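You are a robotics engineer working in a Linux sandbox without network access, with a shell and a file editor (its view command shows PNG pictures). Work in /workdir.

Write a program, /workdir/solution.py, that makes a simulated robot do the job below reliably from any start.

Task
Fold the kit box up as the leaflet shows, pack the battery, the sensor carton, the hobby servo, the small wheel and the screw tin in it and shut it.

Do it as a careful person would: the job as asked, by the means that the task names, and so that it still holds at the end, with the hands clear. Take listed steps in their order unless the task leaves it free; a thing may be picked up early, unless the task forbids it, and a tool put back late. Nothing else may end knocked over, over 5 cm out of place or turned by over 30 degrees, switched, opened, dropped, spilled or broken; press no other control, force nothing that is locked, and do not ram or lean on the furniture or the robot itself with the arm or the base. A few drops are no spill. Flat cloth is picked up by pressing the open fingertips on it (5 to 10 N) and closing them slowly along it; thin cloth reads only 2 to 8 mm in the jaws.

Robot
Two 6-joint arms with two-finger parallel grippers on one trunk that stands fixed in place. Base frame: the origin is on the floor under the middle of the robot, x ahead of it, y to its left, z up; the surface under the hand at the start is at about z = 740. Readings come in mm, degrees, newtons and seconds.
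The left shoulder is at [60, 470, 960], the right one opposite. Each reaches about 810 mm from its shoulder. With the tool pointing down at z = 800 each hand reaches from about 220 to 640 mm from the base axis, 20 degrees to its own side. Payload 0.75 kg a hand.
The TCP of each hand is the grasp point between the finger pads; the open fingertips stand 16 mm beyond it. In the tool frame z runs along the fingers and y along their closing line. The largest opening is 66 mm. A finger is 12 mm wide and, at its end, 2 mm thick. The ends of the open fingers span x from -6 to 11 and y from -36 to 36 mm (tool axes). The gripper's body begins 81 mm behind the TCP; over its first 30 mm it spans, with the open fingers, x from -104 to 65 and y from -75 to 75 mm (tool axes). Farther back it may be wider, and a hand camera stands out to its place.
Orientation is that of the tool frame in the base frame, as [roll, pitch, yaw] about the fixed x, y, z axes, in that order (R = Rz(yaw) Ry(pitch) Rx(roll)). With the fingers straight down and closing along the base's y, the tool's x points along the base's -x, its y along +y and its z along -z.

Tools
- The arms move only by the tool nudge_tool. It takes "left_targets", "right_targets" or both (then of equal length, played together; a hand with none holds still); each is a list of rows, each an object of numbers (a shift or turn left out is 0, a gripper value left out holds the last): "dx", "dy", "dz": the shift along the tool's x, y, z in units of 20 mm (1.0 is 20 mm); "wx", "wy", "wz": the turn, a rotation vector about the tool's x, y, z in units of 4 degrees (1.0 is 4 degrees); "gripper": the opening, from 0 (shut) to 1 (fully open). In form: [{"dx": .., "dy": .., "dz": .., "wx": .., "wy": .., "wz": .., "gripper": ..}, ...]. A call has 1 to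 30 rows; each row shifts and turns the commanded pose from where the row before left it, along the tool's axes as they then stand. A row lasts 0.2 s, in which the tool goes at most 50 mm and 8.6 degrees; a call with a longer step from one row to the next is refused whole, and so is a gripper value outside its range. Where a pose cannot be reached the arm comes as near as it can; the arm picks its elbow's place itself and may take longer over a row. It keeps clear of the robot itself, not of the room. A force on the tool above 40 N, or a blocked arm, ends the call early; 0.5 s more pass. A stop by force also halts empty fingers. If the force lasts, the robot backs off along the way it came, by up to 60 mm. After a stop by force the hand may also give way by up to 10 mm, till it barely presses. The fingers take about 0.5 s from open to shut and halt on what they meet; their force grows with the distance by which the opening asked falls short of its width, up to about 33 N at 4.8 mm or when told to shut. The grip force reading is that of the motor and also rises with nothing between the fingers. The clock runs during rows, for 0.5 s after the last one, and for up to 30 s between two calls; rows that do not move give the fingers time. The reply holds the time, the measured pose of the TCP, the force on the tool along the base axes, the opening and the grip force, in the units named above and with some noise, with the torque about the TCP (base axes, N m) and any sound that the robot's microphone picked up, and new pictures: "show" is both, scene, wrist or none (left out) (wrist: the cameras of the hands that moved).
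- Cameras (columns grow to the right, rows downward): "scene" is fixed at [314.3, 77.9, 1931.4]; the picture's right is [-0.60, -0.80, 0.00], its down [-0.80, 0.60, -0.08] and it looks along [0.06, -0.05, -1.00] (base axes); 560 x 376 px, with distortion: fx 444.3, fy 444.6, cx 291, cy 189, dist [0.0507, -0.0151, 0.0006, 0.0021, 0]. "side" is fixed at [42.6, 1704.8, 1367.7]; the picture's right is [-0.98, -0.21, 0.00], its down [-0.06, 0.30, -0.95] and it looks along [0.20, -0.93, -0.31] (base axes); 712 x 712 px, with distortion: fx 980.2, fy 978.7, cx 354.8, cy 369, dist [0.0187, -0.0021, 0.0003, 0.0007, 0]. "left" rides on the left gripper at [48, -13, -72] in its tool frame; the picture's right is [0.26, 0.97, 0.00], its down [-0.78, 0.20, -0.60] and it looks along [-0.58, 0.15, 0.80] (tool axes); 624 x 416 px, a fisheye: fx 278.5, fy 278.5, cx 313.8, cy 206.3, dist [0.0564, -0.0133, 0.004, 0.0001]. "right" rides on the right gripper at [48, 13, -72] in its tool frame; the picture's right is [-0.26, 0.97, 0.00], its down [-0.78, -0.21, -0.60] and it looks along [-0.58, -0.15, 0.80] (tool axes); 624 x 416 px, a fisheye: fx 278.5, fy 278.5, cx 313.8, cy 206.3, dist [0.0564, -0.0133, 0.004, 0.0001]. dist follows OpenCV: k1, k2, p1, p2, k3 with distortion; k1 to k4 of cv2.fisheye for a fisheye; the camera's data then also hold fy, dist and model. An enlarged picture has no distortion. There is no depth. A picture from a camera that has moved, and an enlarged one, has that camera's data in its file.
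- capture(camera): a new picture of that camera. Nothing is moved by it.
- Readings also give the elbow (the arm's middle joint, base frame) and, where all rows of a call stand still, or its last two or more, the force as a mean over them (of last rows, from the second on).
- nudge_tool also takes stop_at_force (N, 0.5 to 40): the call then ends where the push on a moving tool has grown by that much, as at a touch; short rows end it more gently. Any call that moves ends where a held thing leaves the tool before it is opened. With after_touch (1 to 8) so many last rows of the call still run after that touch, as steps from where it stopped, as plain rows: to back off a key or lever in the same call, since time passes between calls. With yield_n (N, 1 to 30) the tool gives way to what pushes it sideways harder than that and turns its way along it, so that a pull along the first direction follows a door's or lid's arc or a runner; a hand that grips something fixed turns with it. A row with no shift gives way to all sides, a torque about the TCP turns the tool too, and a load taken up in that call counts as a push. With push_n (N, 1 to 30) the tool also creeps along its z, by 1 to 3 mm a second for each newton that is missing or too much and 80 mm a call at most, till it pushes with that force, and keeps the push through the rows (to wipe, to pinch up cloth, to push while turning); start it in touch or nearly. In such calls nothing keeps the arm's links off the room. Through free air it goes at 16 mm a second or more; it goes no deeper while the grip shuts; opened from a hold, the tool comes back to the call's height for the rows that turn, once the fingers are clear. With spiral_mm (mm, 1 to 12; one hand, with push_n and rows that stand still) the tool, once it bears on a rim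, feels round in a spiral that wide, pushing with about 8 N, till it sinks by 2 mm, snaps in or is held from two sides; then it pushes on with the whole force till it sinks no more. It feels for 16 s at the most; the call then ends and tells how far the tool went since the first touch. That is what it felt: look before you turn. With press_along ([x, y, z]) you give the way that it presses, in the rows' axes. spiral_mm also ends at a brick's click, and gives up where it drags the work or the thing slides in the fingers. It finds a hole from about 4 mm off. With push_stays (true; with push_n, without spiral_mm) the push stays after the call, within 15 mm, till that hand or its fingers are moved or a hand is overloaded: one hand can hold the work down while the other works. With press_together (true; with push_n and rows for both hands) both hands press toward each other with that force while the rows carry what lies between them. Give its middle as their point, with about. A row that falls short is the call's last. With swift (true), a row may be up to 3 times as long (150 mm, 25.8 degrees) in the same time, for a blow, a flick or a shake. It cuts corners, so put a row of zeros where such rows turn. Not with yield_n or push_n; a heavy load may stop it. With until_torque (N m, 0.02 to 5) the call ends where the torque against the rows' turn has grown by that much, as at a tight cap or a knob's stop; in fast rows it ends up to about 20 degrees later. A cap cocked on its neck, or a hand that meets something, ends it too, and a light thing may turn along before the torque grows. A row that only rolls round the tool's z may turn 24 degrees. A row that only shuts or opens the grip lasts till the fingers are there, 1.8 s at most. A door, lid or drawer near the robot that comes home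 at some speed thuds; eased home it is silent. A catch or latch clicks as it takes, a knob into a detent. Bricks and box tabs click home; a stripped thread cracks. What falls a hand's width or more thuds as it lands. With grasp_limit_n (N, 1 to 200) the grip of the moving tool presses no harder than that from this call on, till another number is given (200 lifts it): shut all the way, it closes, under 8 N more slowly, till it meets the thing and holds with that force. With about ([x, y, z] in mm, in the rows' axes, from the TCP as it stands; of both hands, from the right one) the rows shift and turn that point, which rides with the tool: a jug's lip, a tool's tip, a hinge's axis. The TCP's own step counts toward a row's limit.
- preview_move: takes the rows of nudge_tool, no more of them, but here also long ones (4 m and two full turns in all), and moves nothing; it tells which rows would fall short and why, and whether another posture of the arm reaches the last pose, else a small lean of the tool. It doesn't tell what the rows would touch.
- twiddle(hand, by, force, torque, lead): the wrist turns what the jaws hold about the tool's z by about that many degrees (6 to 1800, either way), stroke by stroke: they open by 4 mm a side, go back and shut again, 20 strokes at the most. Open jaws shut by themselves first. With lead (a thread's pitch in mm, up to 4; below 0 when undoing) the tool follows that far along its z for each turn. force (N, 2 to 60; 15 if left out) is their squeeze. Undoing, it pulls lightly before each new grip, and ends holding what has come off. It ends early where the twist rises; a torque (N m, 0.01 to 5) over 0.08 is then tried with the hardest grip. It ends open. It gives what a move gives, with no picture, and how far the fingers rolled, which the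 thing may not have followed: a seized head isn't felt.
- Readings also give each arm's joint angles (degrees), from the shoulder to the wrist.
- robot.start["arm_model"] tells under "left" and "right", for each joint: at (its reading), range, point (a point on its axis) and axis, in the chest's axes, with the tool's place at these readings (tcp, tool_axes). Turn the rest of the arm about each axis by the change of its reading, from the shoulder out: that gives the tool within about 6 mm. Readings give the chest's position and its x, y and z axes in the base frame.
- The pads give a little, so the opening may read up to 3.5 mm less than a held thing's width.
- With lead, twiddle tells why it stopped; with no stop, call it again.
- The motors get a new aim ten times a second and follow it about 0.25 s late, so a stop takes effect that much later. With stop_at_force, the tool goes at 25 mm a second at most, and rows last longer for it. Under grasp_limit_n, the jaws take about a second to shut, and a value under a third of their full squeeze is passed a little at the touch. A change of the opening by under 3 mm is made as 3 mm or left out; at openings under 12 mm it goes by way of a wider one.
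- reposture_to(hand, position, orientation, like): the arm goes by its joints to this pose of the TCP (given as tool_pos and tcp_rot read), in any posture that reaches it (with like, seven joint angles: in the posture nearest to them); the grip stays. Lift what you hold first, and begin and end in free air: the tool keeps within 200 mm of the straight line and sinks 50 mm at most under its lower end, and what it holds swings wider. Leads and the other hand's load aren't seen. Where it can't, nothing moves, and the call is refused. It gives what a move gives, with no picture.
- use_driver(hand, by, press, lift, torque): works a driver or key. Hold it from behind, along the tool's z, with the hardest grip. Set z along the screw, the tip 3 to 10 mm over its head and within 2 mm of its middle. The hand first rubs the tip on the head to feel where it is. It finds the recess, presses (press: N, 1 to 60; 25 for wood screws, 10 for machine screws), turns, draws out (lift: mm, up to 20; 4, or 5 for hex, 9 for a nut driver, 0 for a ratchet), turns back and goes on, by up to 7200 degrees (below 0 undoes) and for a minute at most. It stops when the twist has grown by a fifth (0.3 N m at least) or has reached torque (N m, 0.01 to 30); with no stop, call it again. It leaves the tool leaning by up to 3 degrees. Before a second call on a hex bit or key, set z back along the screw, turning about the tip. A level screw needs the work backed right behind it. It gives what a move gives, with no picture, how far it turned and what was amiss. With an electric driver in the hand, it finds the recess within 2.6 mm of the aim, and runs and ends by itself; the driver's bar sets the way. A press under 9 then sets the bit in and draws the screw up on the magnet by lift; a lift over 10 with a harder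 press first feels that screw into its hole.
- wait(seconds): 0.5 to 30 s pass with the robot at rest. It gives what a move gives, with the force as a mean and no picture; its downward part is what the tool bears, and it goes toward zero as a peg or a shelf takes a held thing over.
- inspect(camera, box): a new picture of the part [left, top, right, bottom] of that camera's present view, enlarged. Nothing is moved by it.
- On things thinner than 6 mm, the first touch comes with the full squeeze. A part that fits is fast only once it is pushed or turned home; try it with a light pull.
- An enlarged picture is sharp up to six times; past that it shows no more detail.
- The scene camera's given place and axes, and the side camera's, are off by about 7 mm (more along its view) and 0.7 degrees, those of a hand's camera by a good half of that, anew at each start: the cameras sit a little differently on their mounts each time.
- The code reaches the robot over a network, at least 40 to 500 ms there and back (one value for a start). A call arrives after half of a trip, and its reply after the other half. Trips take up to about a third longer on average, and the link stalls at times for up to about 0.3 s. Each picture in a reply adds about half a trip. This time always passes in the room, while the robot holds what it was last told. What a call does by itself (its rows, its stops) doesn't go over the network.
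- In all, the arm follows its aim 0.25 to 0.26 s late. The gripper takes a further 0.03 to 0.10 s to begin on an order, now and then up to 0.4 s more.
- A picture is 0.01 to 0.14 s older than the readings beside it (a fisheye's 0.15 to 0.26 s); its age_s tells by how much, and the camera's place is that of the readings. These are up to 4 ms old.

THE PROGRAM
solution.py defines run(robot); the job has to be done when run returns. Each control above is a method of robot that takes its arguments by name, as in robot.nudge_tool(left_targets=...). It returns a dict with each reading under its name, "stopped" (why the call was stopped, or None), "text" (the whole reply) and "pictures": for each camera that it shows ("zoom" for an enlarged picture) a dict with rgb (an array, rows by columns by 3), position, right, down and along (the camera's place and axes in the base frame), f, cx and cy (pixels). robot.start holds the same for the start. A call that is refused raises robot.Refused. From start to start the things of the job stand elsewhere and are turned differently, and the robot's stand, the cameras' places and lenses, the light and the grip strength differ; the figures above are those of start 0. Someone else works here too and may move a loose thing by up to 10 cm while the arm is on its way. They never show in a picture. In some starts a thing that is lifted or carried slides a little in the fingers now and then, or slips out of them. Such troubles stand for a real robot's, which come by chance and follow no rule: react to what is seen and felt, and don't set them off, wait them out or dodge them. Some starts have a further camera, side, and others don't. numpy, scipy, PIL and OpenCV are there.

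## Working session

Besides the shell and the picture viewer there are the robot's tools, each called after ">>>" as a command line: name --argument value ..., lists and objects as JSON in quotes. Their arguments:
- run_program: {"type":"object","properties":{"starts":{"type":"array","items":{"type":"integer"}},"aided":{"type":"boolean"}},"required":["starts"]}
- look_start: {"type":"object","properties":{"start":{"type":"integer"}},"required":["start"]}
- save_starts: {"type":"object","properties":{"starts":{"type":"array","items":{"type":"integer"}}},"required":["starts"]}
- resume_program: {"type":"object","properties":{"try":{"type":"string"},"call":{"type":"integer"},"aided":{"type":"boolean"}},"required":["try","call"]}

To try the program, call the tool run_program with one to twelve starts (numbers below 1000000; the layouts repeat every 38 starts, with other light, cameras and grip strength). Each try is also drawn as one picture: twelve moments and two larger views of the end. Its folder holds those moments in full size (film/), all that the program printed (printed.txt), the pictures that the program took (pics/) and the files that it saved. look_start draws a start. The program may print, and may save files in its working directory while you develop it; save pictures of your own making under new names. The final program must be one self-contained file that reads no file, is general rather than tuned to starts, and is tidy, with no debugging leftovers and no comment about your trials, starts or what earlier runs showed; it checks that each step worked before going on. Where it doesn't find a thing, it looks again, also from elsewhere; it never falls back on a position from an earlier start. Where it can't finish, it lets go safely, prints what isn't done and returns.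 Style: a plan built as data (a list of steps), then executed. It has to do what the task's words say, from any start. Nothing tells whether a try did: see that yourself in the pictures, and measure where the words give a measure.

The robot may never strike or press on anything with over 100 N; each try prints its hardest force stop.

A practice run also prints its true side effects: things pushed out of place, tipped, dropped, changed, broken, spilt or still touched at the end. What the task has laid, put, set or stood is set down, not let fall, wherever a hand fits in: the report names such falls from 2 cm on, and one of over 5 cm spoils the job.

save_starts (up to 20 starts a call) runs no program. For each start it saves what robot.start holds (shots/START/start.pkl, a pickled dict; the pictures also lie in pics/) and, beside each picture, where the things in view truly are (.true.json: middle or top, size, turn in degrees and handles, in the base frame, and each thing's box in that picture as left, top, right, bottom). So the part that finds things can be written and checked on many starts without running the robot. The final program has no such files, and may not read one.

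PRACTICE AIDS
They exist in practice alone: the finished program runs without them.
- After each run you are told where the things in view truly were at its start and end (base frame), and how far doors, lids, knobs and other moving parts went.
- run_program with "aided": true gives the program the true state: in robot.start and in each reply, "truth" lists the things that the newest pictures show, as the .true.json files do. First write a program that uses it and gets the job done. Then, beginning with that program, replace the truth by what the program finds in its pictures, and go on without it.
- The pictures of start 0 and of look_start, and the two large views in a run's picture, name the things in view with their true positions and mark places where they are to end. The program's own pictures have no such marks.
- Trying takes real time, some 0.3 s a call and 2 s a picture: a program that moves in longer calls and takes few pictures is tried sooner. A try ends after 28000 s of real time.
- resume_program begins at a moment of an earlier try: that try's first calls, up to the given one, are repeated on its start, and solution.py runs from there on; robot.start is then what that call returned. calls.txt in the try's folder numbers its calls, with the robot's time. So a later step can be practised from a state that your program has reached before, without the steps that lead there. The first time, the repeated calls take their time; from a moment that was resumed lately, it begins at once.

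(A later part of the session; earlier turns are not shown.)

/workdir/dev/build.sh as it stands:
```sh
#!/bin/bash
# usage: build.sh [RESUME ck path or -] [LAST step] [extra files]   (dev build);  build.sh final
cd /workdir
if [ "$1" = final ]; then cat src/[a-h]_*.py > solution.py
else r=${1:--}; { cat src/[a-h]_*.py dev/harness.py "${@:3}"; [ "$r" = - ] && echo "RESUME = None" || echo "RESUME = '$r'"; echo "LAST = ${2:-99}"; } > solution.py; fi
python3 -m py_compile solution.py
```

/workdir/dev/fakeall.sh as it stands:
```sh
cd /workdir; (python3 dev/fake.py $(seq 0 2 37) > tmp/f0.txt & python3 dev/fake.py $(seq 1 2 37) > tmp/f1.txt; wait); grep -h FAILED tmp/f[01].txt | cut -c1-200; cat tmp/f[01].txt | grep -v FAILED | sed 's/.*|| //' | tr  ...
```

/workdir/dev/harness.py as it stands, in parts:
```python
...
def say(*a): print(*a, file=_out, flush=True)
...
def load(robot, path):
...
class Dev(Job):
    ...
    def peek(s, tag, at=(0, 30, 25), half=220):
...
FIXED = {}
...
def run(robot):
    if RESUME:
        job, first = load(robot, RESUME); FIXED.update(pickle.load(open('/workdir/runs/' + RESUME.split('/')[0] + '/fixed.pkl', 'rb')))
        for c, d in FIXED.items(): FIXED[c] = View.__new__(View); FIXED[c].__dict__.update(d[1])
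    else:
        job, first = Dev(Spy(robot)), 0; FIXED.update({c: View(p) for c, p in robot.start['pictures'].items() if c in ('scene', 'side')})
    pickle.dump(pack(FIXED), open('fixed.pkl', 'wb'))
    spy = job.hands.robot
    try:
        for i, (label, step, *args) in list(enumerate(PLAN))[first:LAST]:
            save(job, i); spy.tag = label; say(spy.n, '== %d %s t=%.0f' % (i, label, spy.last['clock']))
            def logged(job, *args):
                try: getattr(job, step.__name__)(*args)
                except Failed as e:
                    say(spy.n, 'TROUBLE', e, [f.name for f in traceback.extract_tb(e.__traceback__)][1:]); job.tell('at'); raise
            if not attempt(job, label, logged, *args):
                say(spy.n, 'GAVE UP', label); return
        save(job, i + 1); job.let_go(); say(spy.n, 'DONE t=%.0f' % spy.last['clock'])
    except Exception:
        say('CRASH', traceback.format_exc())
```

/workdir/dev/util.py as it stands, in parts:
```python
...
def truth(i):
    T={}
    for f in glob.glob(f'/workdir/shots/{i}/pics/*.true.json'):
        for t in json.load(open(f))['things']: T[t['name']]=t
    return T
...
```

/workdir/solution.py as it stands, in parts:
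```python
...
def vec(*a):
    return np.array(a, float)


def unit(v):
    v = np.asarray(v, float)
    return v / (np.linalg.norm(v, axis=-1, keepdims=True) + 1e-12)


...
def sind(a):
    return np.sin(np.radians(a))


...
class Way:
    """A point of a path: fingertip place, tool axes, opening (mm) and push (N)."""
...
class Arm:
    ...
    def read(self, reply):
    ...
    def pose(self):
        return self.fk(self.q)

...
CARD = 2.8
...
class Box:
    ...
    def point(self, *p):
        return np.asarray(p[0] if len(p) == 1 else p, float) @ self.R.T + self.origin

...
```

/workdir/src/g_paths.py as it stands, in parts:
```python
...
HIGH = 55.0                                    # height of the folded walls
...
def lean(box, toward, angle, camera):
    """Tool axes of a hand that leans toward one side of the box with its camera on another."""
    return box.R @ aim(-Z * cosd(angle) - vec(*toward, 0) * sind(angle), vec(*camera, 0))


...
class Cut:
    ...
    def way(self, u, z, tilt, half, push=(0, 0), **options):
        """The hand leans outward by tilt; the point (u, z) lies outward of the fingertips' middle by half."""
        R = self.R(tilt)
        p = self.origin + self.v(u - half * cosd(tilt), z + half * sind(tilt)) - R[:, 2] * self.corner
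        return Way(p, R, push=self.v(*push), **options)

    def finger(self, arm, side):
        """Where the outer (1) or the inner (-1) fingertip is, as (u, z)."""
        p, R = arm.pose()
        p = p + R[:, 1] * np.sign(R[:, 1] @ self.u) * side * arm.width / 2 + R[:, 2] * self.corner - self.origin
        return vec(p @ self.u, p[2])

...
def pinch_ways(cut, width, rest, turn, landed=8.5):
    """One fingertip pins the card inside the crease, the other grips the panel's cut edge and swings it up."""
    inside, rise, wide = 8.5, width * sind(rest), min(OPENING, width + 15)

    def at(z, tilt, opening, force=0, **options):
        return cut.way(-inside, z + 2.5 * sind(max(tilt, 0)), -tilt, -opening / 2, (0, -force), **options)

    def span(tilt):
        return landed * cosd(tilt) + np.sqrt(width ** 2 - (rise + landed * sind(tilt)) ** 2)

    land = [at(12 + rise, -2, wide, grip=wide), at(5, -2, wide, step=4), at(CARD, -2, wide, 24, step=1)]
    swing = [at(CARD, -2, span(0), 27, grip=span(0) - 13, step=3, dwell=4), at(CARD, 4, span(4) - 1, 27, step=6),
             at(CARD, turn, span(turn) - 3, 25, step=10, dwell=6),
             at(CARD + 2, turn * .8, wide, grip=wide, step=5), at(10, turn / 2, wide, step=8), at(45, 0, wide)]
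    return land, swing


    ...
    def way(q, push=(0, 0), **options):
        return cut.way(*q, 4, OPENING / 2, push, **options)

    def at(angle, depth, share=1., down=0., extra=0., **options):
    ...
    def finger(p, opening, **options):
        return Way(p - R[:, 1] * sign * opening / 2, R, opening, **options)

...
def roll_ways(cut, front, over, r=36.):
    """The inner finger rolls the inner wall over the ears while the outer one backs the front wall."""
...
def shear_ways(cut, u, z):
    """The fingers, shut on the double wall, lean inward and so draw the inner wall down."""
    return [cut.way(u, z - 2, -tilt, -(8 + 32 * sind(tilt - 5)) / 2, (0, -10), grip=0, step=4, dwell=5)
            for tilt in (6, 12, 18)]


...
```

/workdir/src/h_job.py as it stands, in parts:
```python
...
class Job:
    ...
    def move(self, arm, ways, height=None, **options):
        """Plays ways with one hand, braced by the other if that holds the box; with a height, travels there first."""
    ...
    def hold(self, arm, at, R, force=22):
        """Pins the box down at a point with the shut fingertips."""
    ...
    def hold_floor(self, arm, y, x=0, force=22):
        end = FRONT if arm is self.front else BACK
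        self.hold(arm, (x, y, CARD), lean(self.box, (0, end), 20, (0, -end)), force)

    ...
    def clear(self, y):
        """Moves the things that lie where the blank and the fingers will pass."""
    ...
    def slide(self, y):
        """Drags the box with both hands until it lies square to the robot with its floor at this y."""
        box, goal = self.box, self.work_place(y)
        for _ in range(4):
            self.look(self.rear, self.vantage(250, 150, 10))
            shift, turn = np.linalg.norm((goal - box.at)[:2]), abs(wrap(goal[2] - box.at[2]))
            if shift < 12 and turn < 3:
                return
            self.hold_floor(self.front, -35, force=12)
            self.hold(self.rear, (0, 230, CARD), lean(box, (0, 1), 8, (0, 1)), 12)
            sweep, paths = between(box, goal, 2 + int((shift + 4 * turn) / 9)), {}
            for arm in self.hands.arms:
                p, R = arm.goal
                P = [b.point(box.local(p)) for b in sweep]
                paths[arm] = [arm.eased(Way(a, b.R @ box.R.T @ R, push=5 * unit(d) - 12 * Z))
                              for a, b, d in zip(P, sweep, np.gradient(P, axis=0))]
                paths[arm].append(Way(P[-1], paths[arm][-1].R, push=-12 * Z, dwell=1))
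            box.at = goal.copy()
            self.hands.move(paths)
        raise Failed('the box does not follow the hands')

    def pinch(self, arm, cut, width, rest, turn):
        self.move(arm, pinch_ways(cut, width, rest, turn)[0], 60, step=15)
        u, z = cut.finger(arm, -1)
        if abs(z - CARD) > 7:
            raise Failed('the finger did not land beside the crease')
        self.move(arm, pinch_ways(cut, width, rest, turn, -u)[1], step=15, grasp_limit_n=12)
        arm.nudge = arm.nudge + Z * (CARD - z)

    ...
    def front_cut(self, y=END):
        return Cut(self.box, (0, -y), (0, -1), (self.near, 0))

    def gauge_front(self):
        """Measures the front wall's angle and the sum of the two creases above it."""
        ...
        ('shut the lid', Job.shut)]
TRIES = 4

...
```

```bash
cd /workdir && cat src/c_cam.py src/f_items.py; cat runs/055_start0/out.txt | cut -c1-220 | head -120
```

```text
# ---------------------------------------------------------------- pictures

class View:
    """One picture with its lens and its place; p and R may be replaced by better values."""

    def __init__(self, pic):
        self.p = np.array(pic['position'], float)
        self.R = nearest_rotation(np.column_stack([pic['right'], pic['down'], pic['along']]))
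        self.f, self.c = vec(pic['f'], pic.get('fy', pic['f'])), vec(pic['cx'], pic['cy'])
        self.model, self.k = pic.get('model'), pic.get('dist')
        self.rgb = cv2.GaussianBlur(pic['rgb'].astype(np.float32), (0, 0), .7)
        self.size = vec(*pic['rgb'].shape[1::-1])
        red, blue = self.rgb[..., 0], self.rgb[..., 2]
        self.red, self.blueness = red.copy(), (blue - red) / (blue + red + 20)
        dark = (self.rgb.max(2) < .3 * np.percentile(red, 97)) & (blue < 1.25 * red + 4)
        dark = cv2.morphologyEx(dark.astype(np.float32), cv2.MORPH_OPEN, np.ones((9, 9)))
        self.hidden = cv2.dilate(dark, np.ones((11, 11)))
        self.arm = None
        self.table_hue, self.table_level = self.table_colour()

    def table_colour(self):
        """Hue and brightness of the blue table, as logarithms."""
        xs, ys = np.meshgrid(np.arange(250, 700, 12.), np.arange(-560, 560, 12.))
        P = np.c_[xs.ravel(), ys.ravel(), np.full(xs.size, TABLE)]
        uv = self.project(P)
        log = np.log(self.sample(self.rgb, uv)[self.inside(uv) & (unit(P - self.p) @ self.R[:, 2] > .3)] + 6)
        if len(log) < 20:
            return vec(-.23, .27), 4.
        blue = log[:, 2] - log[:, 0]
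        log = log[blue >= np.percentile(blue, 92) - .2]
        return np.median(log[:, ::2] - log[:, 1:2], 0), np.median(log[:, 1])

    def lens(self, Q):
        """Pixels of points given in the camera's axes."""
        k = self.k
        if self.model == 'fisheye':
            r = np.hypot(Q[..., 0], Q[..., 1]) + 1e-9
            t = np.arctan2(r, Q[..., 2])
            m = Q[..., :2] * (t * np.polyval([k[3], k[2], k[1], k[0], 1], t * t) / r)[..., None]
        else:
            m = Q[..., :2] / np.maximum(Q[..., 2:], 1e-6)
            if self.model:
                x, y = m[..., 0], m[..., 1]
                r2 = np.minimum(x * x + y * y, 2)
                g = np.polyval([k[4], k[1], k[0], 1], r2)
                m = np.stack([x * g + 2 * k[2] * x * y + k[3] * (r2 + 2 * x * x),
                              y * g + 2 * k[3] * x * y + k[2] * (r2 + 2 * y * y)], -1)
        return m * self.f + self.c

    def project(self, P):
        return self.lens((P - self.p) @ self.R)

    def rays(self, uv):
        uv = np.array(uv, float).reshape(-1, 2)
        m = (uv - self.c) / self.f
        if self.model == 'fisheye':
            d, k = np.linalg.norm(m, axis=1) + 1e-9, self.k
            t = d
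            for _ in range(8):
                t = d / np.polyval([k[3], k[2], k[1], k[0], 1], t * t)
            return np.c_[m * (np.sin(t) / d)[:, None], np.cos(t)] @ self.R.T
        Q = np.c_[m, np.ones(len(m))]
        for _ in range(6):
            Q[:, :2] += (uv - self.lens(Q)) / self.f
        return unit(Q) @ self.R.T

    def on_level(self, uv, z):
        d = self.rays(uv)
        return self.p + d * ((z - self.p[2]) / np.minimum(d[:, 2], -1e-3))[:, None]

    def inside(self, uv, rim=3):
        return np.all((uv > rim) & (uv < self.size - 1 - rim), axis=-1)

    def sample(self, image, uv):
        flat = uv.reshape(len(uv), -1, 2).astype(np.float32)
        out = cv2.remap(image, flat[..., 0], flat[..., 1], cv2.INTER_LINEAR, borderValue=0)
        return out.reshape(uv.shape[:-1] + image.shape[2:])

    def ride_on(self, arm):
        """Notes the arm's state and the camera's given place in the tool's axes."""
        tcp, R = arm.reading
        self.arm, self.q, self.width = arm, arm.q.copy(), arm.width
        self.seat = R.T @ (self.p - tcp) - TIP, R.T @ self.R
        self.place()
        self.hide_fingers()
        return self

    def hide_fingers(self):
        p, R = self.in_tool(self.arm.mount)
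        for side in (1, -1):
            rings = [[(x, side * (self.width / 2 + y), -h) for x in (-7 - .35 * h, 7 + .3 * h) for y in (-1, 4 + .42 * h)]
                     for h in (-2, 15, 30, 42, 52, 60, 68)]
            pixels = self.lens((np.array(rings) - p) @ R).astype(np.int32)
            for pair in zip(pixels, pixels[1:]):
                cv2.fillConvexPoly(self.hidden, cv2.convexHull(np.vstack(pair)), 1)

    def in_tool(self, mount):
        D = rot(mount[3:])
        return D @ self.seat[0] + mount[:3], D @ self.seat[1]

    def place(self):
        (p, R), (cp, cR) = self.arm.fk(self.q), self.in_tool(self.arm.mount)
        self.p, self.R = p + R @ cp, R @ cR

    def across(self, P, along, outward):
        """Pixels of edge points and the picture's direction across the edge, pointing outward."""
        u = self.project(P)
        t = self.project(P + along * .5) - u
        n = unit(np.c_[t[:, 1], -t[:, 0]])
        return u, n * np.sign(((self.project(P + outward * .5) - u) * n).sum(1))[:, None]


def card_edges(view, u, n, reach):
    """Looks across each edge point for the step from white card to blue table."""
    s = np.arange(-reach - 4, reach + 4.1, .5)
    uv = u[:, None] + s[None, :, None] * n[:, None]
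    red, blue = view.sample(view.red, uv), view.sample(view.blueness, uv)
    i, k = np.arange(8, len(s) - 8), np.arange(len(u))
    before, step, after = (red[:, i - 2 + d] - red[:, i + 2 + d] for d in (-1, 0, 1))
    good = ((np.maximum(blue[:, i + 5], blue[:, i + 8]) > blue[:, i - 6] + .1) & (red[:, i - 6] > 50)
            & (step > .12 * red[:, i - 6]) & (step >= before) & (step >= after))
    score = np.where(good, np.log(np.maximum(step, 1)) - np.abs(s[i]) / reach, -9)
    j = score.argmax(1)
    a, b, c = before[k, j], step[k, j], after[k, j]
    off = s[i[j]] + .25 * (c - a) / np.maximum(2 * b - a - c, 1e-3)
    return (score[k, j] > -9) & view.inside(u), u + off[:, None] * n


def finger_lines(width):
    """Points, directions and inner points of the fingers' silhouette near their tips (from TIP)."""
    P, T, inner = [], [], []
    for s in (1, -1):
        near, far, back = (vec(x, s * (width / 2 + e), 16.88) for x, e in ((8.2, .12), (-1.54, .12), (8.2, 2.55)))
        for a, b, parts in ((near, far, np.linspace(.2, .8, 5)),
                            (far, far + 40 * vec(-.35, s * .09, -1), np.linspace(.08, 1, 10)),
                            (back, back + 30 * vec(.21, s * .42, -1), np.linspace(.1, 1, 10))):
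            for t in parts:
                P.append(a + t * (b - a))
                T.append(unit(b - a))
                inner.append(vec(0, s * (width / 2 + 3), 0))
    return np.array(P) - TIP, np.array(T), np.array(inner) - TIP


def fit_mount(views):
    """How a hand's camera sits on its mount, from the outline of the open fingers."""
    def pixels(view, mount, P):
        p, R = view.in_tool(mount)
        return view.lens((P - p) @ R)

    mount = np.zeros(6)
    for reach in (25, 25, 15, 8, 4, 3):
        found = []
        for view in views:
            P, T, inner = finger_lines(view.width)
            u = pixels(view, mount, P)
            t = pixels(view, mount, P + T) - u
            n = unit(np.c_[t[:, 1], -t[:, 0]])
            n *= np.sign(((u - pixels(view, mount, inner)) * n).sum(1))[:, None]
            s = np.arange(-reach - 3, reach + 3.1, .5)
            light = view.sample(view.rgb, u[:, None] + s[None, :, None] * n[:, None]).max(2)
            i, k, root = np.arange(6, len(s) - 6), np.arange(len(u)), np.sqrt(light)
            step = np.where(light[:, i - 5] < 90, root[:, i + 2] - root[:, i - 2], 0)
            j = step.argmax(1)
            slope = np.stack([light[k, i[j] + d + 1] - light[k, i[j] + d - 1] for d in range(-4, 5)], 1).clip(0)
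            off = s[i[j]] + .5 * (slope @ np.arange(-4, 5)) / (slope.sum(1) + 1e-6)
            good = step[k, j] > 1.5
            found.append((view, P[good], (u + off[:, None] * n)[good], n[good]))

        def misses(m):
            edge = [((pixels(v, m, P) - u) * n).sum(1) / max(.4, reach / 6) for v, P, u, n in found]
            return np.r_[np.concatenate(edge) / np.sqrt(len(views)), m[:3] / 6, m[3:] / .4]

        mount = least_squares(misses, mount, loss='soft_l1', f_scale=.5).x
    return mount



# ---------------------------------------------------------------- the things to pack

# log(red / green) and log(blue / green), less those of the table
HUES = {'table': (0, 0), 'grey': (.23, -.27), 'green': (-.5, -.68), 'red': (1.05, -.5), 'yellow': (.36, -1.05),
        'blue': (-.08, .33)}


class Plan:
    """A picture laid flat on a level, as maps of how much each cell has of each colour."""

    def __init__(self, view, low, high, cell, height):
        self.low, self.cell = vec(*low), cell
        xs, ys = (np.arange(a, b, cell) for a, b in zip(low, high))
        self.grid = np.stack(np.broadcast_arrays(xs[:, None], ys[None], TABLE + height), -1)
        uv = view.project(self.grid)
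        seen = view.inside(uv) & (unit(self.grid - view.p) @ view.R[:, 2] > .3)
        log = np.log(view.sample(view.rgb, uv) + 6)
        hue = log[..., ::2] - log[..., 1:2] - view.table_hue
        near = np.exp(-np.linalg.norm(hue[..., None, :] - np.array(list(HUES.values())), axis=-1) / .06)
        self.maps = dict(zip(HUES, np.moveaxis(near / near.sum(-1, keepdims=True) * seen[..., None], -1, 0)))
        table, size = self.maps['table'], (int(160 / cell),) * 2
        level = (cv2.blur(log[..., 1] * table, size) + .01 * view.table_level) / (cv2.blur(table, size) + .01)
        bright = np.clip((log[..., 1] - level + .5) / .4, 0, 1)
        self.maps['white'], self.maps['black'] = self.maps['grey'] * bright, self.maps['grey'] * (1 - bright)
        self.maps['table'] = table * np.clip((log[..., 1] - level + 1.5) / .4, 0, 1)

    def of(self, colours):
        return sum(self.maps[c] for c in colours.split()).astype(np.float32)


class Item:
    """A thing to pack. The fingers close along its y; marks: colours and half sizes of what shows from above."""

    def __init__(self, name, width, radius, marks, slot, period=180, grasp=0., sure=.5):
        self.name, self.width, self.radius, self.marks, self.slot = name, width, radius, marks, slot
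        self.period, self.grasp, self.sure = period, grasp, sure
        self.at, self.score = None, 0.

    def stencils(self, yaw, cell):
        """For each mark, the weight of each cell around the thing's middle."""
        s = np.arange(-int((self.radius + 8) / cell), int((self.radius + 8) / cell) + 1) * cell
        x, y = np.moveaxis(np.stack(np.meshgrid(s, s, indexing='ij'), -1) @ rot(Z * yaw)[:2, :2], -1, 0)
        taken = np.zeros(x.shape)
        for colours, shapes in self.marks:
            depth = np.max([r[0] - np.hypot(x, y) if len(r) == 1 else np.minimum(r[1] - np.abs(x - r[0]), r[2] - np.abs(y))
                            for r in shapes], 0)
            part = np.clip(depth / cell + .5, 0, 1) * (1 - taken)
            taken += part
            yield colours, (part / part.sum()).astype(np.float32)

    def match(self, plan, yaws):
        """The best place and turn of the thing in a plan, and how well it fits there (0 to 1)."""
        best = (-1,)
        for yaw in yaws if self.period else [0.]:
            fits = [cv2.filter2D(plan.of(colours), -1, stencil, borderType=cv2.BORDER_CONSTANT)
                    for colours, stencil in self.stencils(yaw, plan.cell)]
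            score = np.prod(np.maximum(fits, 1e-4), 0) ** (1 / len(fits))
            i = np.unravel_index(score.argmax(), score.shape)
            best = max(best, (score[i], *plan.grid[i][:2], yaw))
        return vec(*best[1:]), best[0]

    def find(self, view, low, high):
        """Looks for the thing between two corners, first coarsely."""
        at, _ = self.match(Plan(view, low, high, 3., 16), np.arange(0, self.period, 20.))
        plan = Plan(view, at[:2] - 60, at[:2] + 60, 1., 16)
        at, _ = self.match(plan, np.arange(0, self.period, 8.))
        return self.match(plan, at[2] + np.arange(-6, 7, 1.5))


def make_items():
    """Slots: away from the robot, toward its left, and whether the fingers close across the box."""
    ground = 'table white'
    return [Item('battery', 35, 40, [('green white', [(0, 28, 12)]), ('green', [(0, 33.5, 17.5)]),
                                     (ground, [(0, 39, 23)])], (-30, 0, False)),
            Item('sensor carton', 44, 38, [('red white', [(0, 26, 16)]), ('red', [(0, 30.5, 22.5)]),
                                           (ground, [(0, 36, 28)])], (36, 46, True)),
            Item('hobby servo', 40, 33, [('blue white', [(-8, 11, 16)]), ('blue', [(-4, 18.5, 20.5), (6, 2, 27)]),
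                                         (ground, [(-4, 24, 27)])], (-37, 52, True), 360, -8),
            Item('small wheel', 54, 28, [('yellow', [(18.5,)]), ('black', [(27,)]), (ground, [(33,)])],
                 (33, -44, True), 0),
            Item('screw tin', 47, 25, [('grey', [(15,)]), ('white', [(23.5,)]), ('table', [(30,)])],
                 (-36, -52, True), 0, sure=.8)]
0 == 0 find the blank and the things t=0
12  item battery [539.  295.  126.5] 0.85 true [540.0, 304.0, 749.0] 128.0
12  item sensor carton [487. 397. 139.] 0.81 true [483.0, 406.0, 750.0] -41.0
12  item hobby servo [303.  434.  110.5] 0.86 true [301.0, 436.0, 750.0] 20.0
12  item small wheel [ 335. -416.    0.] 0.84 true [341.0, -412.0, 750.0] 125.0
12  item screw tin [ 430. -387.    0.] 0.93 true [435.0, -381.0, 750.0] 57.0
12 == 1 make room around the blank t=34
12 == 2 slide the blank between the hands t=34
13  look r [411.8  42.7 178. ] err [ 1.8 -5.3 -1. ] share 0.96/1   | 
13 == 3 fold up the near side t=42
14  look l [409.4  42.6 177.9] err [-0.6 -5.4 -1.1] share 0.91/2 s72 Rs=1(0) | 
16    miss [ 2.8  3.  -1. ] l [ 97 -68 107] F[ 1 -1  0] w66 | r [-29  50   3] F[ 4  7 26] w0
17    miss [ 2.2 -1.   0.1] l [118 -51   3] F[-1  0 29] w66 | r [-29  50   3] F[ 3  4 24] w0
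19    miss [-0.1 -0.2  0.1] l [116 -50  46] F[-1  3 -2] w66 | r [-29  50   3] F[ 5  7 27] w0
20  look l [409.7  43.1 178. ] err [-0.3 -4.9 -1. ] share 0.88/2 s72 Rs=13(13) | Rs=13
21    miss [ 2.1 -1.6  0.3] l [118 -52   3] F[ 1  0 31] w66 | r [-29  51   3] F[ 3  3 24] w0
23    miss [0.4 0.3 0.3] l [117 -50  46] F[-2  3  0] w66 | r [-29  51   3] F[ 5  5 27] w0
24  look l [410.1  42.8 178. ] err [-0.9 -5.2 -1. ] share 0.88/2 s70 Rs=20(20) | Rs=20
26    miss [ 2.9 -2.4 -1.2] l [ 29 -53  23] F[ 8 -5 21] w66 | r [-29  50   3] F[-5 -3 24] w0
27    miss [ 1.8 -2.5 -2.9] l [ 27 -53  19] F[ 6 -3 19] w66 | r [-29  50   3] F[-5 -3 25] w0
30  look l [409.4  42.6 178. ] err [-1.6 -5.4 -1. ] share 0.93/2 s32 Rs=96(94) Rfe=-42(-40) Rbe=-40(-40) | Rs=94 Rfe=-40 Rbe=-40
30 == 4 fold up the far side t=101
31  look l [412.7  42.6 178.1] err [ 1.7 -5.4 -0.9] share 0.90/2 s63 Ls=1(0) | Rs=94 Rbe=-40
32    miss [ 4.1  2.4 -0.5] l [-97 -71 107] F[ 3 -2  0] w66 | r [36 50  4] F[ 2  5 25] w0
33    miss [ 2.4 -1.4 -1.6] l [-114  -52    1] F[ 1 -2 26] w66 | r [36 50  4] F[ 3  3 23] w0
34    miss [ 0.1  0.1 -0.2] l [-116  -50   46] F[ 4 -3  1] w66 | r [36 49  4] F[ 2  3 27] w0
35  look l [411.9  44.  178.5] err [ 1.9 -5.  -0.5] share 0.89/2 s72 Ls=13(11) | Rs=94 Rbe=-40 Ls=11
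36    miss [ 2.  -1.4 -0.2] l [-114  -52    3] F[ 3 -3 26] w66 | r [36 50  4] F[ 0  0 23] w0
37    miss [ 1.3 -0.5 -0.4] l [-115  -51   46] F[ 4 -3  0] w66 | r [36 49  4] F[ 3  3 26] w0
38  look l [408.8  48.3 179.3] err [ 0.8 -1.7 -0.7] share 0.86/2 s70 Ls=19(19) | front=1 Rs=94 Rbe=-39 Ls=19
40    miss [-2.8  0.7  3.7] l [-29 -50  28] F[-9  5 12] w66 | r [34 53  4] F[ 2 -1 24] w0
41    miss [-2.3  0.9  5. ] l [-26 -49  25] F[-3 -1 20] w66 | r [34 53  4] F[ 1 -2 25] w0
42    miss [-0.1  0.6  1. ] l [-23 -50  18] F[-6  2 17] w66 | r [34 53  4] F[ 1 -2 25] w0
45  look l [406.2  46.6 180.2] err [-0.8 -4.4 -0.8] share 0.90/2 s75 Ls=96(95) Lfe=-43(-43) Lbe=-43(-43) | Rs=94 Rbe=-39 Ls=95 Lfe=-43 Lbe=-43
45 == 5 fold in the far front ear t=154
46  look l [405.5  46.8 180. ] err [-1.5 -4.2 -1. ] share 0.83/2 s22 Lfe=-43(?) Ls=96(95) | Rs=94 Rfe=-39 Rbe=-39 Ls=95 Lbe=-43
47    miss [ 1.3  4.2 -0.8] l [   0 -150  129] F[-3  3 -1] w66 | r [ 1 60  4] F[ 5  5 31] w0
48    miss [-3.2 -2.4  1.5] l [-39 -70  17] F[ 4 -3  1] w30 | r [ 1 60  4] F[-2 -2 21] w0
51  look l [405.6  46.7 180.1] err [-1.4 -4.3 -0.9] share 0.82/2 s32 Lfe=87(86) Ls=88(87) | Rs=94 Rbe=-39 Ls=87 Lfe=86 Lbe=-43
51 == 6 fold in the near front ear t=176
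52  look l [406.1  46.1 180. ] err [-0.9 -4.9 -1. ] share 0.88/2 s23 Rfe=-40(?) Rs=94(94) | Rs=94 Rbe=-39 Ls=87 Lfe=86 Lbe=-43
53    miss [ 4.2  1.4 -0.1] l [ 40 -66  16] F[ 1 -3  2] w30 | r [ 2 59  4] F[ 0 -1 23] w0
56  look l [405.8  46.2 180. ] err [-1.2 -3.8 -1. ] share 0.84/2 s32 Rfe=91(89) Rs=84(83) | Rs=83 Rfe=89 Rbe=-39 Ls=87 Lfe=86 Lbe=-43
56 == 7 set the sides upright t=194
57  look l [406.   46.4 180. ] err [-1.  -3.6 -1. ] share 0.85/1  Rs=84(83) Ls=88(87) Rfe=91(89) Lfe=88(86) | Rs=83 Rfe=89 Rbe=-39 Ls=87 Lfe=86 Lbe=-43
59  look l [406.2  45.7 180. ] err [-0.8 -4.3 -1. ] share 0.84/1  Rs=93(92) Ls=88(87) Rfe=91(89) Lfe=88(86) | Rs=92 Rfe=89 Rbe=-39 Ls=87 Lfe=86 Lbe=-43
59 == 8 fold up the front wall t=203
60  look l [407.6  47.1 180. ] err [ 0.6 -2.9 -1. ] share 0.92/2 s41 inner=1(0) front=-0(-0) | Rs=92 Rbe=-39 Ls=87 Lfe=86 Lbe=-43
61    miss [ 2.5  3.8 -0.7] l [   1 -165  111] F[ 1 -2  0] w66 | r [ 3 73  4] F[ 3  3 24] w0
62    miss [ 2.4 -0.6 -0.1] l [   2 -181    2] F[ 2 -2 30] w66 | r [ 2 73  4] F[ 1  1 22] w0
64    miss [ 0.5 -0.8 -0.3] l [   1 -181   45] F[-2  2 -2] w65 | r [ 2 73  4] F[ 1  2 26] w0
65  look l [407.5  47.2 180.1] err [ 0.5 -2.8 -0.9] share 0.93/2 s40 inner=15(14) front=0(-0) | top=1 inner=14 Rs=92 Rbe=-39 Ls=87 Lfe=86 Lbe=-43
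69  look l [407.2  47.1 179.9] err [ 0.2 -2.9 -1.1] share 0.87/2 s46 front=45(45) inner=14(16) | front=45 top=1 inner=16 Rs=92 Rbe=-39 Ls=87 Lfe=86 Lbe=-43
69 == 9 fold down the inner wall t=240
70  look l [407.2  47.3 180. ] err [ 0.2 -2.7 -1. ] share 0.89/2 s44 front=46(45) inner=13(16) | front=45 top=1 inner=16 Rs=92 Rbe=-39 Ls=87 Lfe=86 Lbe=-43
72    miss [0.8 7.7 6.5] l [  1 -86  25] F[-3  6  3] w19 | r [ 2 73  4] F[-3 -3 23] w0
73    miss [-1.2 -8.6  1.2] l [ -1 -92  27] F[ 6 -9 14] w15 | r [ 2 74  4] F[-1 -2 24] w0
75  look l [404.3  43.4 180.9] err [-2.7 -5.6  0.9] share 0.66/2 s74 front=50(52) inner=40(57) | front=52 top=52 inner=57 Rs=91 Rbe=-39 Ls=90 Lfe=87 Lbe=-43
79  look l [406.2  47.1 179.7] err [-0.8 -1.9 -0.3] share 0.67/4 s60 front=48(46) inner=75(57) | front=46 top=52 inner=57 Rs=91 Rfe=89 Rbe=-39 Ls=91 Lbe=-43
81    miss [-4.2 12.2 28.5] l [ -4 -81  47] F[-2  1  0] w51 | r [-1 77  4] F[0 0 1] w0
81 TROUBLE stopped in row 3 (left hand): the force on the tool passed its limit at 40 N (the readings are from after the stop); the commanded pose is now the measured one ['lock_front', 'move', 'move', 'move', 'play']
81    at l [ -4 -81  47] F[-2  1  0] w51 | r [-1 77  4] F[0 0 1] w0
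82   peek trouble front=76 top=31 inner=87 Rs=91 Rfe=89 Rbe=-39 Lfe=89 Lbe=-43
88  look l [410.   48.9 177.9] err [-1.   2.9 -1.1] share 0.65/2 s76 front=55(52) inner=70(64) | front=52 top=22 inner=64 Rs=91 Rfe=89 Rbe=-39 Ls=92 Lfe=89
89    miss [ 3.1  2.9 -0.9] l [   8 -153  130] F[ 2 -2  0] w65 | r [ 3 72  4] F[ 4  5 27] w0
90    miss [ -8.2 -15.1  27.9] l [  -8 -109   46] F[-1 -2  6] w37 | r [ 1 75  4] F[3 5 8] w0
90 TROUBLE stopped in row 19 (left hand): the force on the tool passed its limit at 41 N (the readings are from after the stop); the commanded pose is now the measured one ['lock_front', 'move', 'move', 'move', 'play']
90    at l [  -8 -109   46] F[-1 -2  6] w37 | r [ 1 75  4] F[3 5 8] w0
91   peek trouble front=43 top=34 inner=90 Rs=91 Rfe=95 Rbe=-39 Ls=92 Lfe=93
97  look l [414.4  41.1 176.6] err [-0.6 -2.9 -0.4] share 0.78/2 s54 front=53(52) inner=62(64) | front=52 top=22 inner=64 Rs=91 Rfe=89 Rbe=-39 Ls=92 Lfe=88
98    miss [ 2.8  2.3 -0.8] l [   7 -164  131] F[ 3 -2  0] w66 | r [ 3 72  4] F[ 3  6 32] w0
99    miss [-6.9 -3.3 29.6] l [ -7 -97  48] F[-2  1 -1] w42 | r [ 2 74  4] F[1 3 8] w0
99 TROUBLE stopped in row 21 (left hand): the force on the tool passed its limit at 41 N (the readings are from after the stop); the commanded pose is now the measured one ['lock_front', 'move', 'move', 'move', 'play']
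99    at l [ -7 -97  48] F[-2  1 -1] w42 | r [ 2 74  4] F[1 3 8] w0
100   peek trouble front=61 top=30 inner=90 Rs=92 Rfe=127 Rbe=-39 Lfe=89 Lbe=-43
106  look l [417.1  43.6 175.3] err [-0.9  1.6 -0.7] share 0.65/10 s74 front=54(52) inner=40(64) | front=52 top=22 inner=64 Rs=92 Rfe=89 Rbe=-39 Ls=92 Lfe=89
107    miss [ 2.5  3.2 -0.8] l [   5 -153  131] F[1 0 0] w66 | r [ 2 73  4] F[ 4  5 25] w0
109    miss [1.1 8.2 3.7] l [  1 -85  22] F[-5  6  1] w8 | r [ 2 73  4] F[ 0  0 26] w0
110    miss [ 1.3  0.3 -1.3] l [  1 -88  21] F[ 3 -4 10] w15 | r [ 2 73  4] F[ 0  0 25] w0
112  look l [418.7  32.  174.9] err [-0.3 -9.  -1.1] share 0.64/10 s78 front=44(52) inner=82(70) | front=52 top=22 inner=70 Rs=92 Rfe=89 Rbe=-39 Ls=92 Lbe=-43
116  look l [417.   41.7 175. ] err [-2.   0.7 -1. ] share 0.29/10 s80 front=38(41) inner=93(67) | front=41 top=19 inner=67 Rs=90 Rbe=-39 Ls=92 Lfe=88 Lbe=-43
118    miss [-5.8  0.3  6.2] l [ -6 -93  25] F[-7  4  2] w2 | r [ 2 71  4] F[ 0  0 25] w0
119    miss [-2.2  5.5  0.3] l [ -2 -94  25] F[-2  2  6] w7 | r [ 3 70  4] F[ 0 -1 24] w0
121  look l [414.8  42.3 176.1] err [-1.2  0.3 -0.9] share 0.65/8 s29 front=52(52) inner=79(39) | front=52 top=15 inner=39 Rs=89 Rbe=-39 Ls=91 Lfe=88 Lbe=-43
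125  look l [413.4  39.6 176.8] err [-2.6 -2.4 -0.2] share 0.67/6 s57 front=63(44) inner=65(42) | front=44 top=15 inner=42 Rs=91 Rfe=89 Rbe=-39 Ls=92 Lbe=-43
127    miss [-5.6 -4.3  6.4] l [ -6 -98  25] F[-4  1  5] w4 | r [ 2 68  4] F[ 0 -1 25] w0
128    miss [-1.3  5.8  0.6] l [ -1 -97  26] F[-2  2  6] w7 | r [ 3 67  4] F[-1 -2 23] w0
130  look l [408.9  53.9 177. ] err [-5.1  9.9 -1. ] share 0.81/8 s44 front=60(52) inner=111(38) | front=52 top=15 inner=38 Rs=90 Rbe=-39 Ls=91 Lfe=88 Lbe=-43
133 TROUBLE the tabs did not click ['lock_front']
133    at l [-46 -91  87] F[ 0  0 -2] w0 | r [-2 81  4] F[ 0  0 26] w0
134   peek trouble front=52 top=23 inner=53 Rs=91 Rbe=-39 Ls=91 Lfe=88 Lbe=-43
136 GAVE UP fold down the inner wall
```

```bash
cd /workdir && for r in 056_start1 056_start5 056_start16; do echo $r; awk '/== 2/,/== 3/' runs/$r/out.txt | cut -c1-200; done; cat runs/061_start1/out.txt | cut -c1-200 | grep -v look | head -30; grep -n "def \|^class " dev/fold2.py dev/fold3.py
```

```text
056_start1
12 == 2 slide the blank between the hands t=34
13  look r [367.6  35.8 167.5] err [-5.4  1.8 -0.5] share 0.95/1   | 
14    miss [ 2.7 -2.7 -0.7] l [  3 -33   4] F[ 3 -3 16] w0 | r [ -1 250 152] F[2 2 0] w66
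15    miss [ 2.3  2.7 -0.5] l [  3 -33   4] F[ 2 -3 17] w0 | r [  2 229   3] F[ 0  3 18] w0
17  look r [376.9  49.4 173.9] err [-5.1  0.4 -0.1] share 0.94/1   | 
18    miss [ 4.7  0.9 -0.5] l [  6 -36   4] F[-4  1  4] w0 | r [  5 228   3] F[ 2  0 15] w0
20  look r [376.4  50.6 175.5] err [-4.6  0.6 -0.5] share 0.94/1   | 
21    miss [ 3.5  1.4 -0.4] l [ 14 -34   4] F[-3  1  3] w0 | r [  3 228   3] F[ 0  2 19] w0
23  look r [376.2  50.9 176.5] err [-4.8  0.9 -0.5] share 0.93/1   | 
24    miss [ 4.   1.6 -0.5] l [ 19 -32   4] F[-1  0  4] w0 | r [  4 228   3] F[ 1  1 16] w0
25 TROUBLE the box does not follow the hands ['slide']
25    at l [ 19 -31   4] F[-3  1  6] w0 | r [  7 226   3] F[ 7  3 17] w0
26   peek trouble 
32  look r [376.5  51.3 177.5] err [-4.5  0.3 -0.5] share 0.93/1   | 
32 == 3 fold up the near side t=93
056_start5
12 == 2 slide the blank between the hands t=40
13  look r [343.1  78.6 158.9] err [-2.9  1.6  0.9] share 0.90/1   | 
14    miss [ 3.1 -0.  -0.7] l [  3 -30   4] F[ 4 -3 18] w0 | r [ -1 248 152] F[0 2 1] w66
15    miss [0.3 2.6 0.4] l [  3 -31   4] F[ 3 -2 18] w0 | r [  0 229   4] F[ 0  4 22] w0
17  look r [377.2  57.7 171.7] err [-2.8  1.7 -0.3] share 0.91/1   | 
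18    miss [3.9 1.6 0.1] l [  4 -29   4] F[ 2 -5 14] w0 | r [  4 228   3] F[ 4  2 16] w0
20  look r [378.4  53.5 176.4] err [-2.6  1.5  0.4] share 0.93/1   | 
21    miss [3.2 2.3 0.2] l [ 17 -20   4] F[-3  1  3] w0 | r [  3 229   3] F[ 1  1 17] w0
23  look r [375.8  52.2 178.2] err [-4.2  1.2  0.2] share 0.91/1   | 
23 == 3 fold up the near side t=82
056_start16
20 == 2 slide the blank between the hands t=56
21  look l [469.9 -56.9   3.7] err [-4.1 -2.9 -0.3] share 0.96/1   | 
22    miss [-2.1 -1.6 -0.9] l [ -1 250 151] F[-1  1  0] w66 | r [ -2 -32   4] F[-3 -4 18] w0
23    miss [-2.9  1.8 -0.7] l [ -3 228   3] F[-3  3 17] w0 | r [ -2 -32   3] F[-2 -2 16] w0
25  look l [427.9 -50.    2.2] err [-4.1 -1.  -0.8] share 0.92/1   | 
26    miss [-2.3  1.7 -0.6] l [ -2 228   3] F[-2  2 18] w0 | r [-18 -33   4] F[3 0 2] w0
28  look l [416.2 -50.3   1.3] err [-3.8 -2.3 -0.7] share 0.91/1   | 
28 == 3 fold up the near side t=82
54 == 4 fold up the far side t=169
56    miss [ 2.6  2.7 -1.2] l [-99 -69 106] F[2 0 0] w66 | r [35 50  3] F[ 1  3 24] w0
57    miss [ 1.1 -1.2  0.8] l [-115  -52    4] F[ 0 -2 24] w66 | r [34 50  3] F[ 2  3 24] w0
58    miss [ 5.5 -2.3 -2.6] l [-101  -53   18] F[-6  2 18] w46 | r [35 50  3] F[ 3  0 24] w0
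RESULT (10, 4, 29, 1, -50) landed -9.6 3.6 top (array([-9.6,  4.5]), 46.2, 0.0) rest 4 moved [-0.4  0.5  0.5]
64    miss [ 1.4 -1.   0.1] l [-115  -51    3] F[ 2 -1 25] w66 | r [34 51  3] F[ 2 -2 22] w0
65    miss [-3.6 -6.4 -1.1] l [-110  -57   19] F[-11   6  11] w52 | r [35 50  3] F[ 0 -2 25] w0
RESULT (12, 0, 27, 1, -50) landed -9.9 3.1 top (array([-3.1,  4.2]), 52.5, 6.7) rest 16 moved [-3.   1.9  1.7]
71    miss [ 0.6 -1.9 -0.3] l [-116  -52    3] F[ 0 -2 30] w66 | r [33 51  3] F[-2 -5 20] w0
72    miss [-2.  -7.1 -1.2] l [-108  -57   19] F[-13   5  15] w53 | r [35 50  3] F[ 3 -1 25] w0
RESULT (12, 3, 31, 1, -50) landed -9.1 2.6 top (array([-5.1,  4. ]), 52.8, 10.2) rest 21 moved [-2.4  1.5  1.4]
78    miss [ 0.2 -1.5 -0.2] l [-116  -52    3] F[ 3 -3 32] w66 | r [33 51  3] F[ 1 -4 19] w0
79    miss [-1.4 -3.7  0.2] l [-107  -54   20] F[-12   4  15] w58 | r [33 51  3] F[ 2 -1 25] w0
RESULT (10, 4, 29, 0, -50) landed -8.6 2.7 top (array([-8. ,  3.9]), 57.8, 7.9) rest 23 moved [0.2 0.4 0.2]
85    miss [ 0.4 -1.8 -0.1] l [-116  -52    3] F[ 1 -2 26] w66 | r [33 48  3] F[ 1 -5 20] w0
86    miss [-2.5 -3.7 -0.1] l [-109  -54   20] F[-9  4 14] w57 | r [34 48  3] F[ 2 -1 25] w0
RESULT (9, 2, 29, 1, -50) landed -8.9 2.8 top (array([-6.6,  3.9]), 57.1, 6.5) rest 22 moved [-0.5  3.2 -0.1]
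92    miss [-0.2 -0.5  0.1] l [-116  -51    3] F[ 0 -1 30] w66 | r [33 49  3] F[ 0 -4 20] w0
93    miss [-5.  -7.3 -1.5] l [-111  -58   18] F[-9  5 16] w49 | r [34 48  4] F[-1 -3 25] w0
RESULT (14, 0, 32, 1, -50) landed -8.3 3.0 top (array([-0.9,  4.5]), 49.2, 14.5) rest 17 moved [-3.1  3.3  1.7]
98   peek trouble front=1 Rs=93 Rbe=-40 Ls=2 Lbe=1
100 DONE t=318
dev/fold2.py:1:def hand_boxes(side):
dev/fold2.py:6:def hand_points(arm, p, R, width):
dev/fold2.py:12:def hand_gap(arm, p, R, width, points, fingers=True):
dev/fold2.py:23:class Cut:
dev/fold2.py:25:    def __init__(s, box, at, out, camera, pitch):
dev/fold2.py:27:    def v(s, u, z): return s.u * u + Z * z
dev/fold2.py:28:    def R(s, tilt):
dev/fold2.py:31:    def way(s, u, z, tilt, half, push=(0, 0), **k):
dev/fold2.py:35:    def finger(s, arm, sign=1):
dev/fold2.py:39:def moment(length, angle, rest=0): return length * max(1.05, .67 + .0065 * angle) * np.clip((angle - rest) / (10 + .7 * rest), 0, 1)
dev/fold2.py:40:def rest_after(most): return .6 * most
dev/fold2.py:41:def polar(r, t): return r * vec(cosd(t), sind(t))
dev/fold2.py:43:def pinch(job, arm, cut, L, rest, turn, level=2., d=8.5, tag=''):
dev/fold2.py:45:    def inner(z, a, w, push=0, **k): return cut.way(-d, z + 2.5 * sind(max(a, 0)), -a, -w / 2, (0, -push), **k)
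dev/fold2.py:46:    def span(a): return d * cosd(a) + np.sqrt(L ** 2 - (h + d * sind(a)) ** 2)
dev/fold2.py:53:def flap_ways(cut, L, length, rest, most, tilt=4, H=7., press=0.):
dev/fold2.py:54:    def at(t, h, share=1., down=0., **k):
dev/fold2.py:74:def hold(job, arm, p, R, force=22):
dev/fold2.py:77:def lift(job, arm, by=60):
dev/fold2.py:79:def gaps(job, arm, other, ways):
dev/fold2.py:82:def lean(box, toward, angle, camera):
dev/fold2.py:85:def reach_of(R, sign, height, toward):
dev/fold2.py:91:def ear_ways(box, s, e, R, most, r=44., tip=14.):
dev/fold2.py:93:    def finger(p, w, **k): return Way(p - R[:, 1] * sign * w / 2, R, w, **k)
dev/fold2.py:94:    def at(a, share=1., off=0., **k):
dev/fold2.py:104:def bent(cut, arm):
dev/fold2.py:107:def set_crease(job, arm, brace, cut, last, most, seconds=5):
dev/fold3.py:1:def chain_point(a, b, r, off=CARD / 2):
dev/fold3.py:5:def front_up(job, arm, brace, cut, rise, most=100, bend=60, tilt=4, side=6.):
dev/fold3.py:7:    def at(u, z, push=(0, 0), tilt=tilt, **k): return cut.way(u, z, tilt, 33, push, **k)
dev/fold3.py:23:def fang(job, name):
dev/fold3.py:25:def roll_ways(cut, a0, b0, r=36.):
dev/fold3.py:26:    def at(a, b, tilt, N, w=None, off=0., drag=0., **k):
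```

```bash
cd /workdir && python3 - <<'E'
import re
p='dev/harness.py'; s=open(p).read()
s=s.replace("""    if RESUME:
        job, first = load(robot, RESUME); FIXED.update(pickle.load(open('/workdir/runs/' + RESUME.split('/')[0] + '/fixed.pkl', 'rb')))
""","""    global RESUME
    def off(path):
        d = pickle.load(open('/workdir/runs/' + path, 'rb'))[3]['hands'][1]
        return sum(np.linalg.norm(d[a]['reading'][0] - robot.start[a + '_tool_pos']) for a in d)
    if RESUME and robot.start['clock'] > 1:
        RESUME = min(RESUME.split(','), key=off)
        job, first = load(robot, RESUME); FIXED.update(pickle.load(open('/workdir/runs/' + RESUME.split('/')[0] + '/fixed.pkl', 'rb')))
""")
open(p,'w').write(s)
p='src/g_paths.py'; s=open(p).read()
s=s.replace("""    def at(z, tilt, opening, force=0, **options):
        return cut.way(-inside, z + 2.5 * sind(max(tilt, 0)), -tilt, -opening / 2, (0, -force), **options)
""","""    def at(z, tilt, opening, force=0, pull=0, **options):
        return cut.way(-inside, z + 2.5 * sind(max(tilt, 0)), -tilt, -opening / 2, (-pull, -force), **options)
""")
s=s.replace("""    swing = [at(CARD, -2, span(0), 27, grip=span(0) - 13, step=3, dwell=4), at(CARD, 4, span(4) - 1, 27, step=6),
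             at(CARD, turn, span(turn) - 3, 25, step=10, dwell=6),
""","""    swing = [at(CARD, -2, span(0), 29, 4, grip=span(0) - 13, step=3, dwell=4), at(CARD, 4, span(4) - 1, 29, 4, step=4),
             at(CARD, turn, span(turn) - 3, 27, 6, step=7, dwell=6),
""")
open(p,'w').write(s)
p='src/h_job.py'; s=open(p).read()
s=s.replace("step=15, grasp_limit_n=12)","step=15, grasp_limit_n=12 if rest < 3 else 10)")
s=s.replace("""            if shift < 12 and turn < 3:
                return
            self.hold_floor(self.front, -35, force=12)
            self.hold(self.rear, (0, 230, CARD), lean(box, (0, 1), 8, (0, 1)), 12)
""","""            flat = box.fold['front'] < 20
            if shift < 13 and turn < (3.5 if flat else 7):
                return
            self.holds.clear()
            self.hold_floor(self.front, -180 if flat else -35, force=14)
            self.hold(self.rear, (0, 285, CARD), lean(box, (0, 1), 8, (0, 1)), 14)
""")
s=s.replace("push=5 * unit(d) - 12 * Z))","push=6 * unit(d) - 14 * Z))").replace("push=-12 * Z, dwell=1))\n            box.at","push=-14 * Z, dwell=1))\n            box.at")
open(p,'w').write(s)
E
cat > dev/x2.py <<'E'
def lock_front(s):
    box, arm = s.box, s.front
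    front, over = s.gauge_front()
    s.hold_floor(s.rear, 74)
    cut = s.front_cut()
    def st(tag):
        say(s.hands.robot.n, tag, 'in', cut.finger(arm, -1), 'out', cut.finger(arm, 1), 'w', arm.width, 'F', vec(arm.force @ cut.u, arm.force[2]), 'G', s.hands.reply[arm.name + '_gripper_force'])
        s.peek(tag, (0, -90, 40), 130)
    ways = roll_ways(cut, front, over, R_)
    s.move(arm, ways[:-7], 130, step=15, grasp_limit_n=200); st('55')
    s.move(arm, ways[-7:-5], step=15); st('92')
    s.move(arm, ways[-5:-3], step=15); st('135')
    s.move(arm, ways[-3:-1], step=15); st('170')
    s.move(arm, ways[-1:], step=15); st('shut')
    for _ in range(2):
        if arm.width > 11:
            u, z = cut.finger(arm, -1)
            s.move(arm, [cut.way(u, z + 2, 10, -arm.width / 2, (0, 4), grip=0, step=4, dwell=5)]); st('rock')
        if arm.width > 11:
            w = arm.width + 6
            s.move(arm, [cut.way(-w + 2, 20, 0, -w / 2, grip=w, step=4, dwell=1), cut.way(-w + 2, 9, 0, -w / 2, (0, -3), step=3, dwell=1), cut.way(-9, 9, 0, -5.5, grip=0, step=3, dwell=5)]); st('low')
    s.move(arm, shear_ways(cut, *cut.finger(arm, -1))); st('shear')
    p, R = arm.pose()
    s.move(arm, [Way(p, R, 40, dwell=2), Way(p + Z * 60, R)], step=15); st('free')
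    if s.hands.robot.truth['kit box front wall']['now'] < 80: return
    p, R = box.point(0, -89.5, HIGH + 1), lean(box, (0, 0), 0, (s.near, 0))
    s.move(arm, [Way(p + Z * 30, R, 0), Way(p + Z * 6, R, step=8, dwell=1), Way(p, R, push=-12 * Z, step=1.5), Way(p, R, push=-24 * Z, dwell=5)], 80); st('press')
    s.move(arm, [Way(p + Z * 3, R, step=1), Way(p + Z * 30, R)]); st('end')
Dev.lock_front = lock_front
R_ = 42.
E
bash dev/fakeall.sh; dev/build.sh 055_start0/ck_69.pkl,056_start5/ck_82.pkl,056_start16/ck_87.pkl 10 dev/x2.py && sed -i 's/^TRIES = 4/TRIES = 1/' solution.py
```

```text
     14 fold in the near front ear: left q5 11
      1 fold in the near front ear: left q5 12
     38 fold up the far side: gap 13
     38 fold up the far wing: gap 1
      1 pack the battery: left q5 11
      1 pack the hobby servo: left q5 -9
moves 52
```

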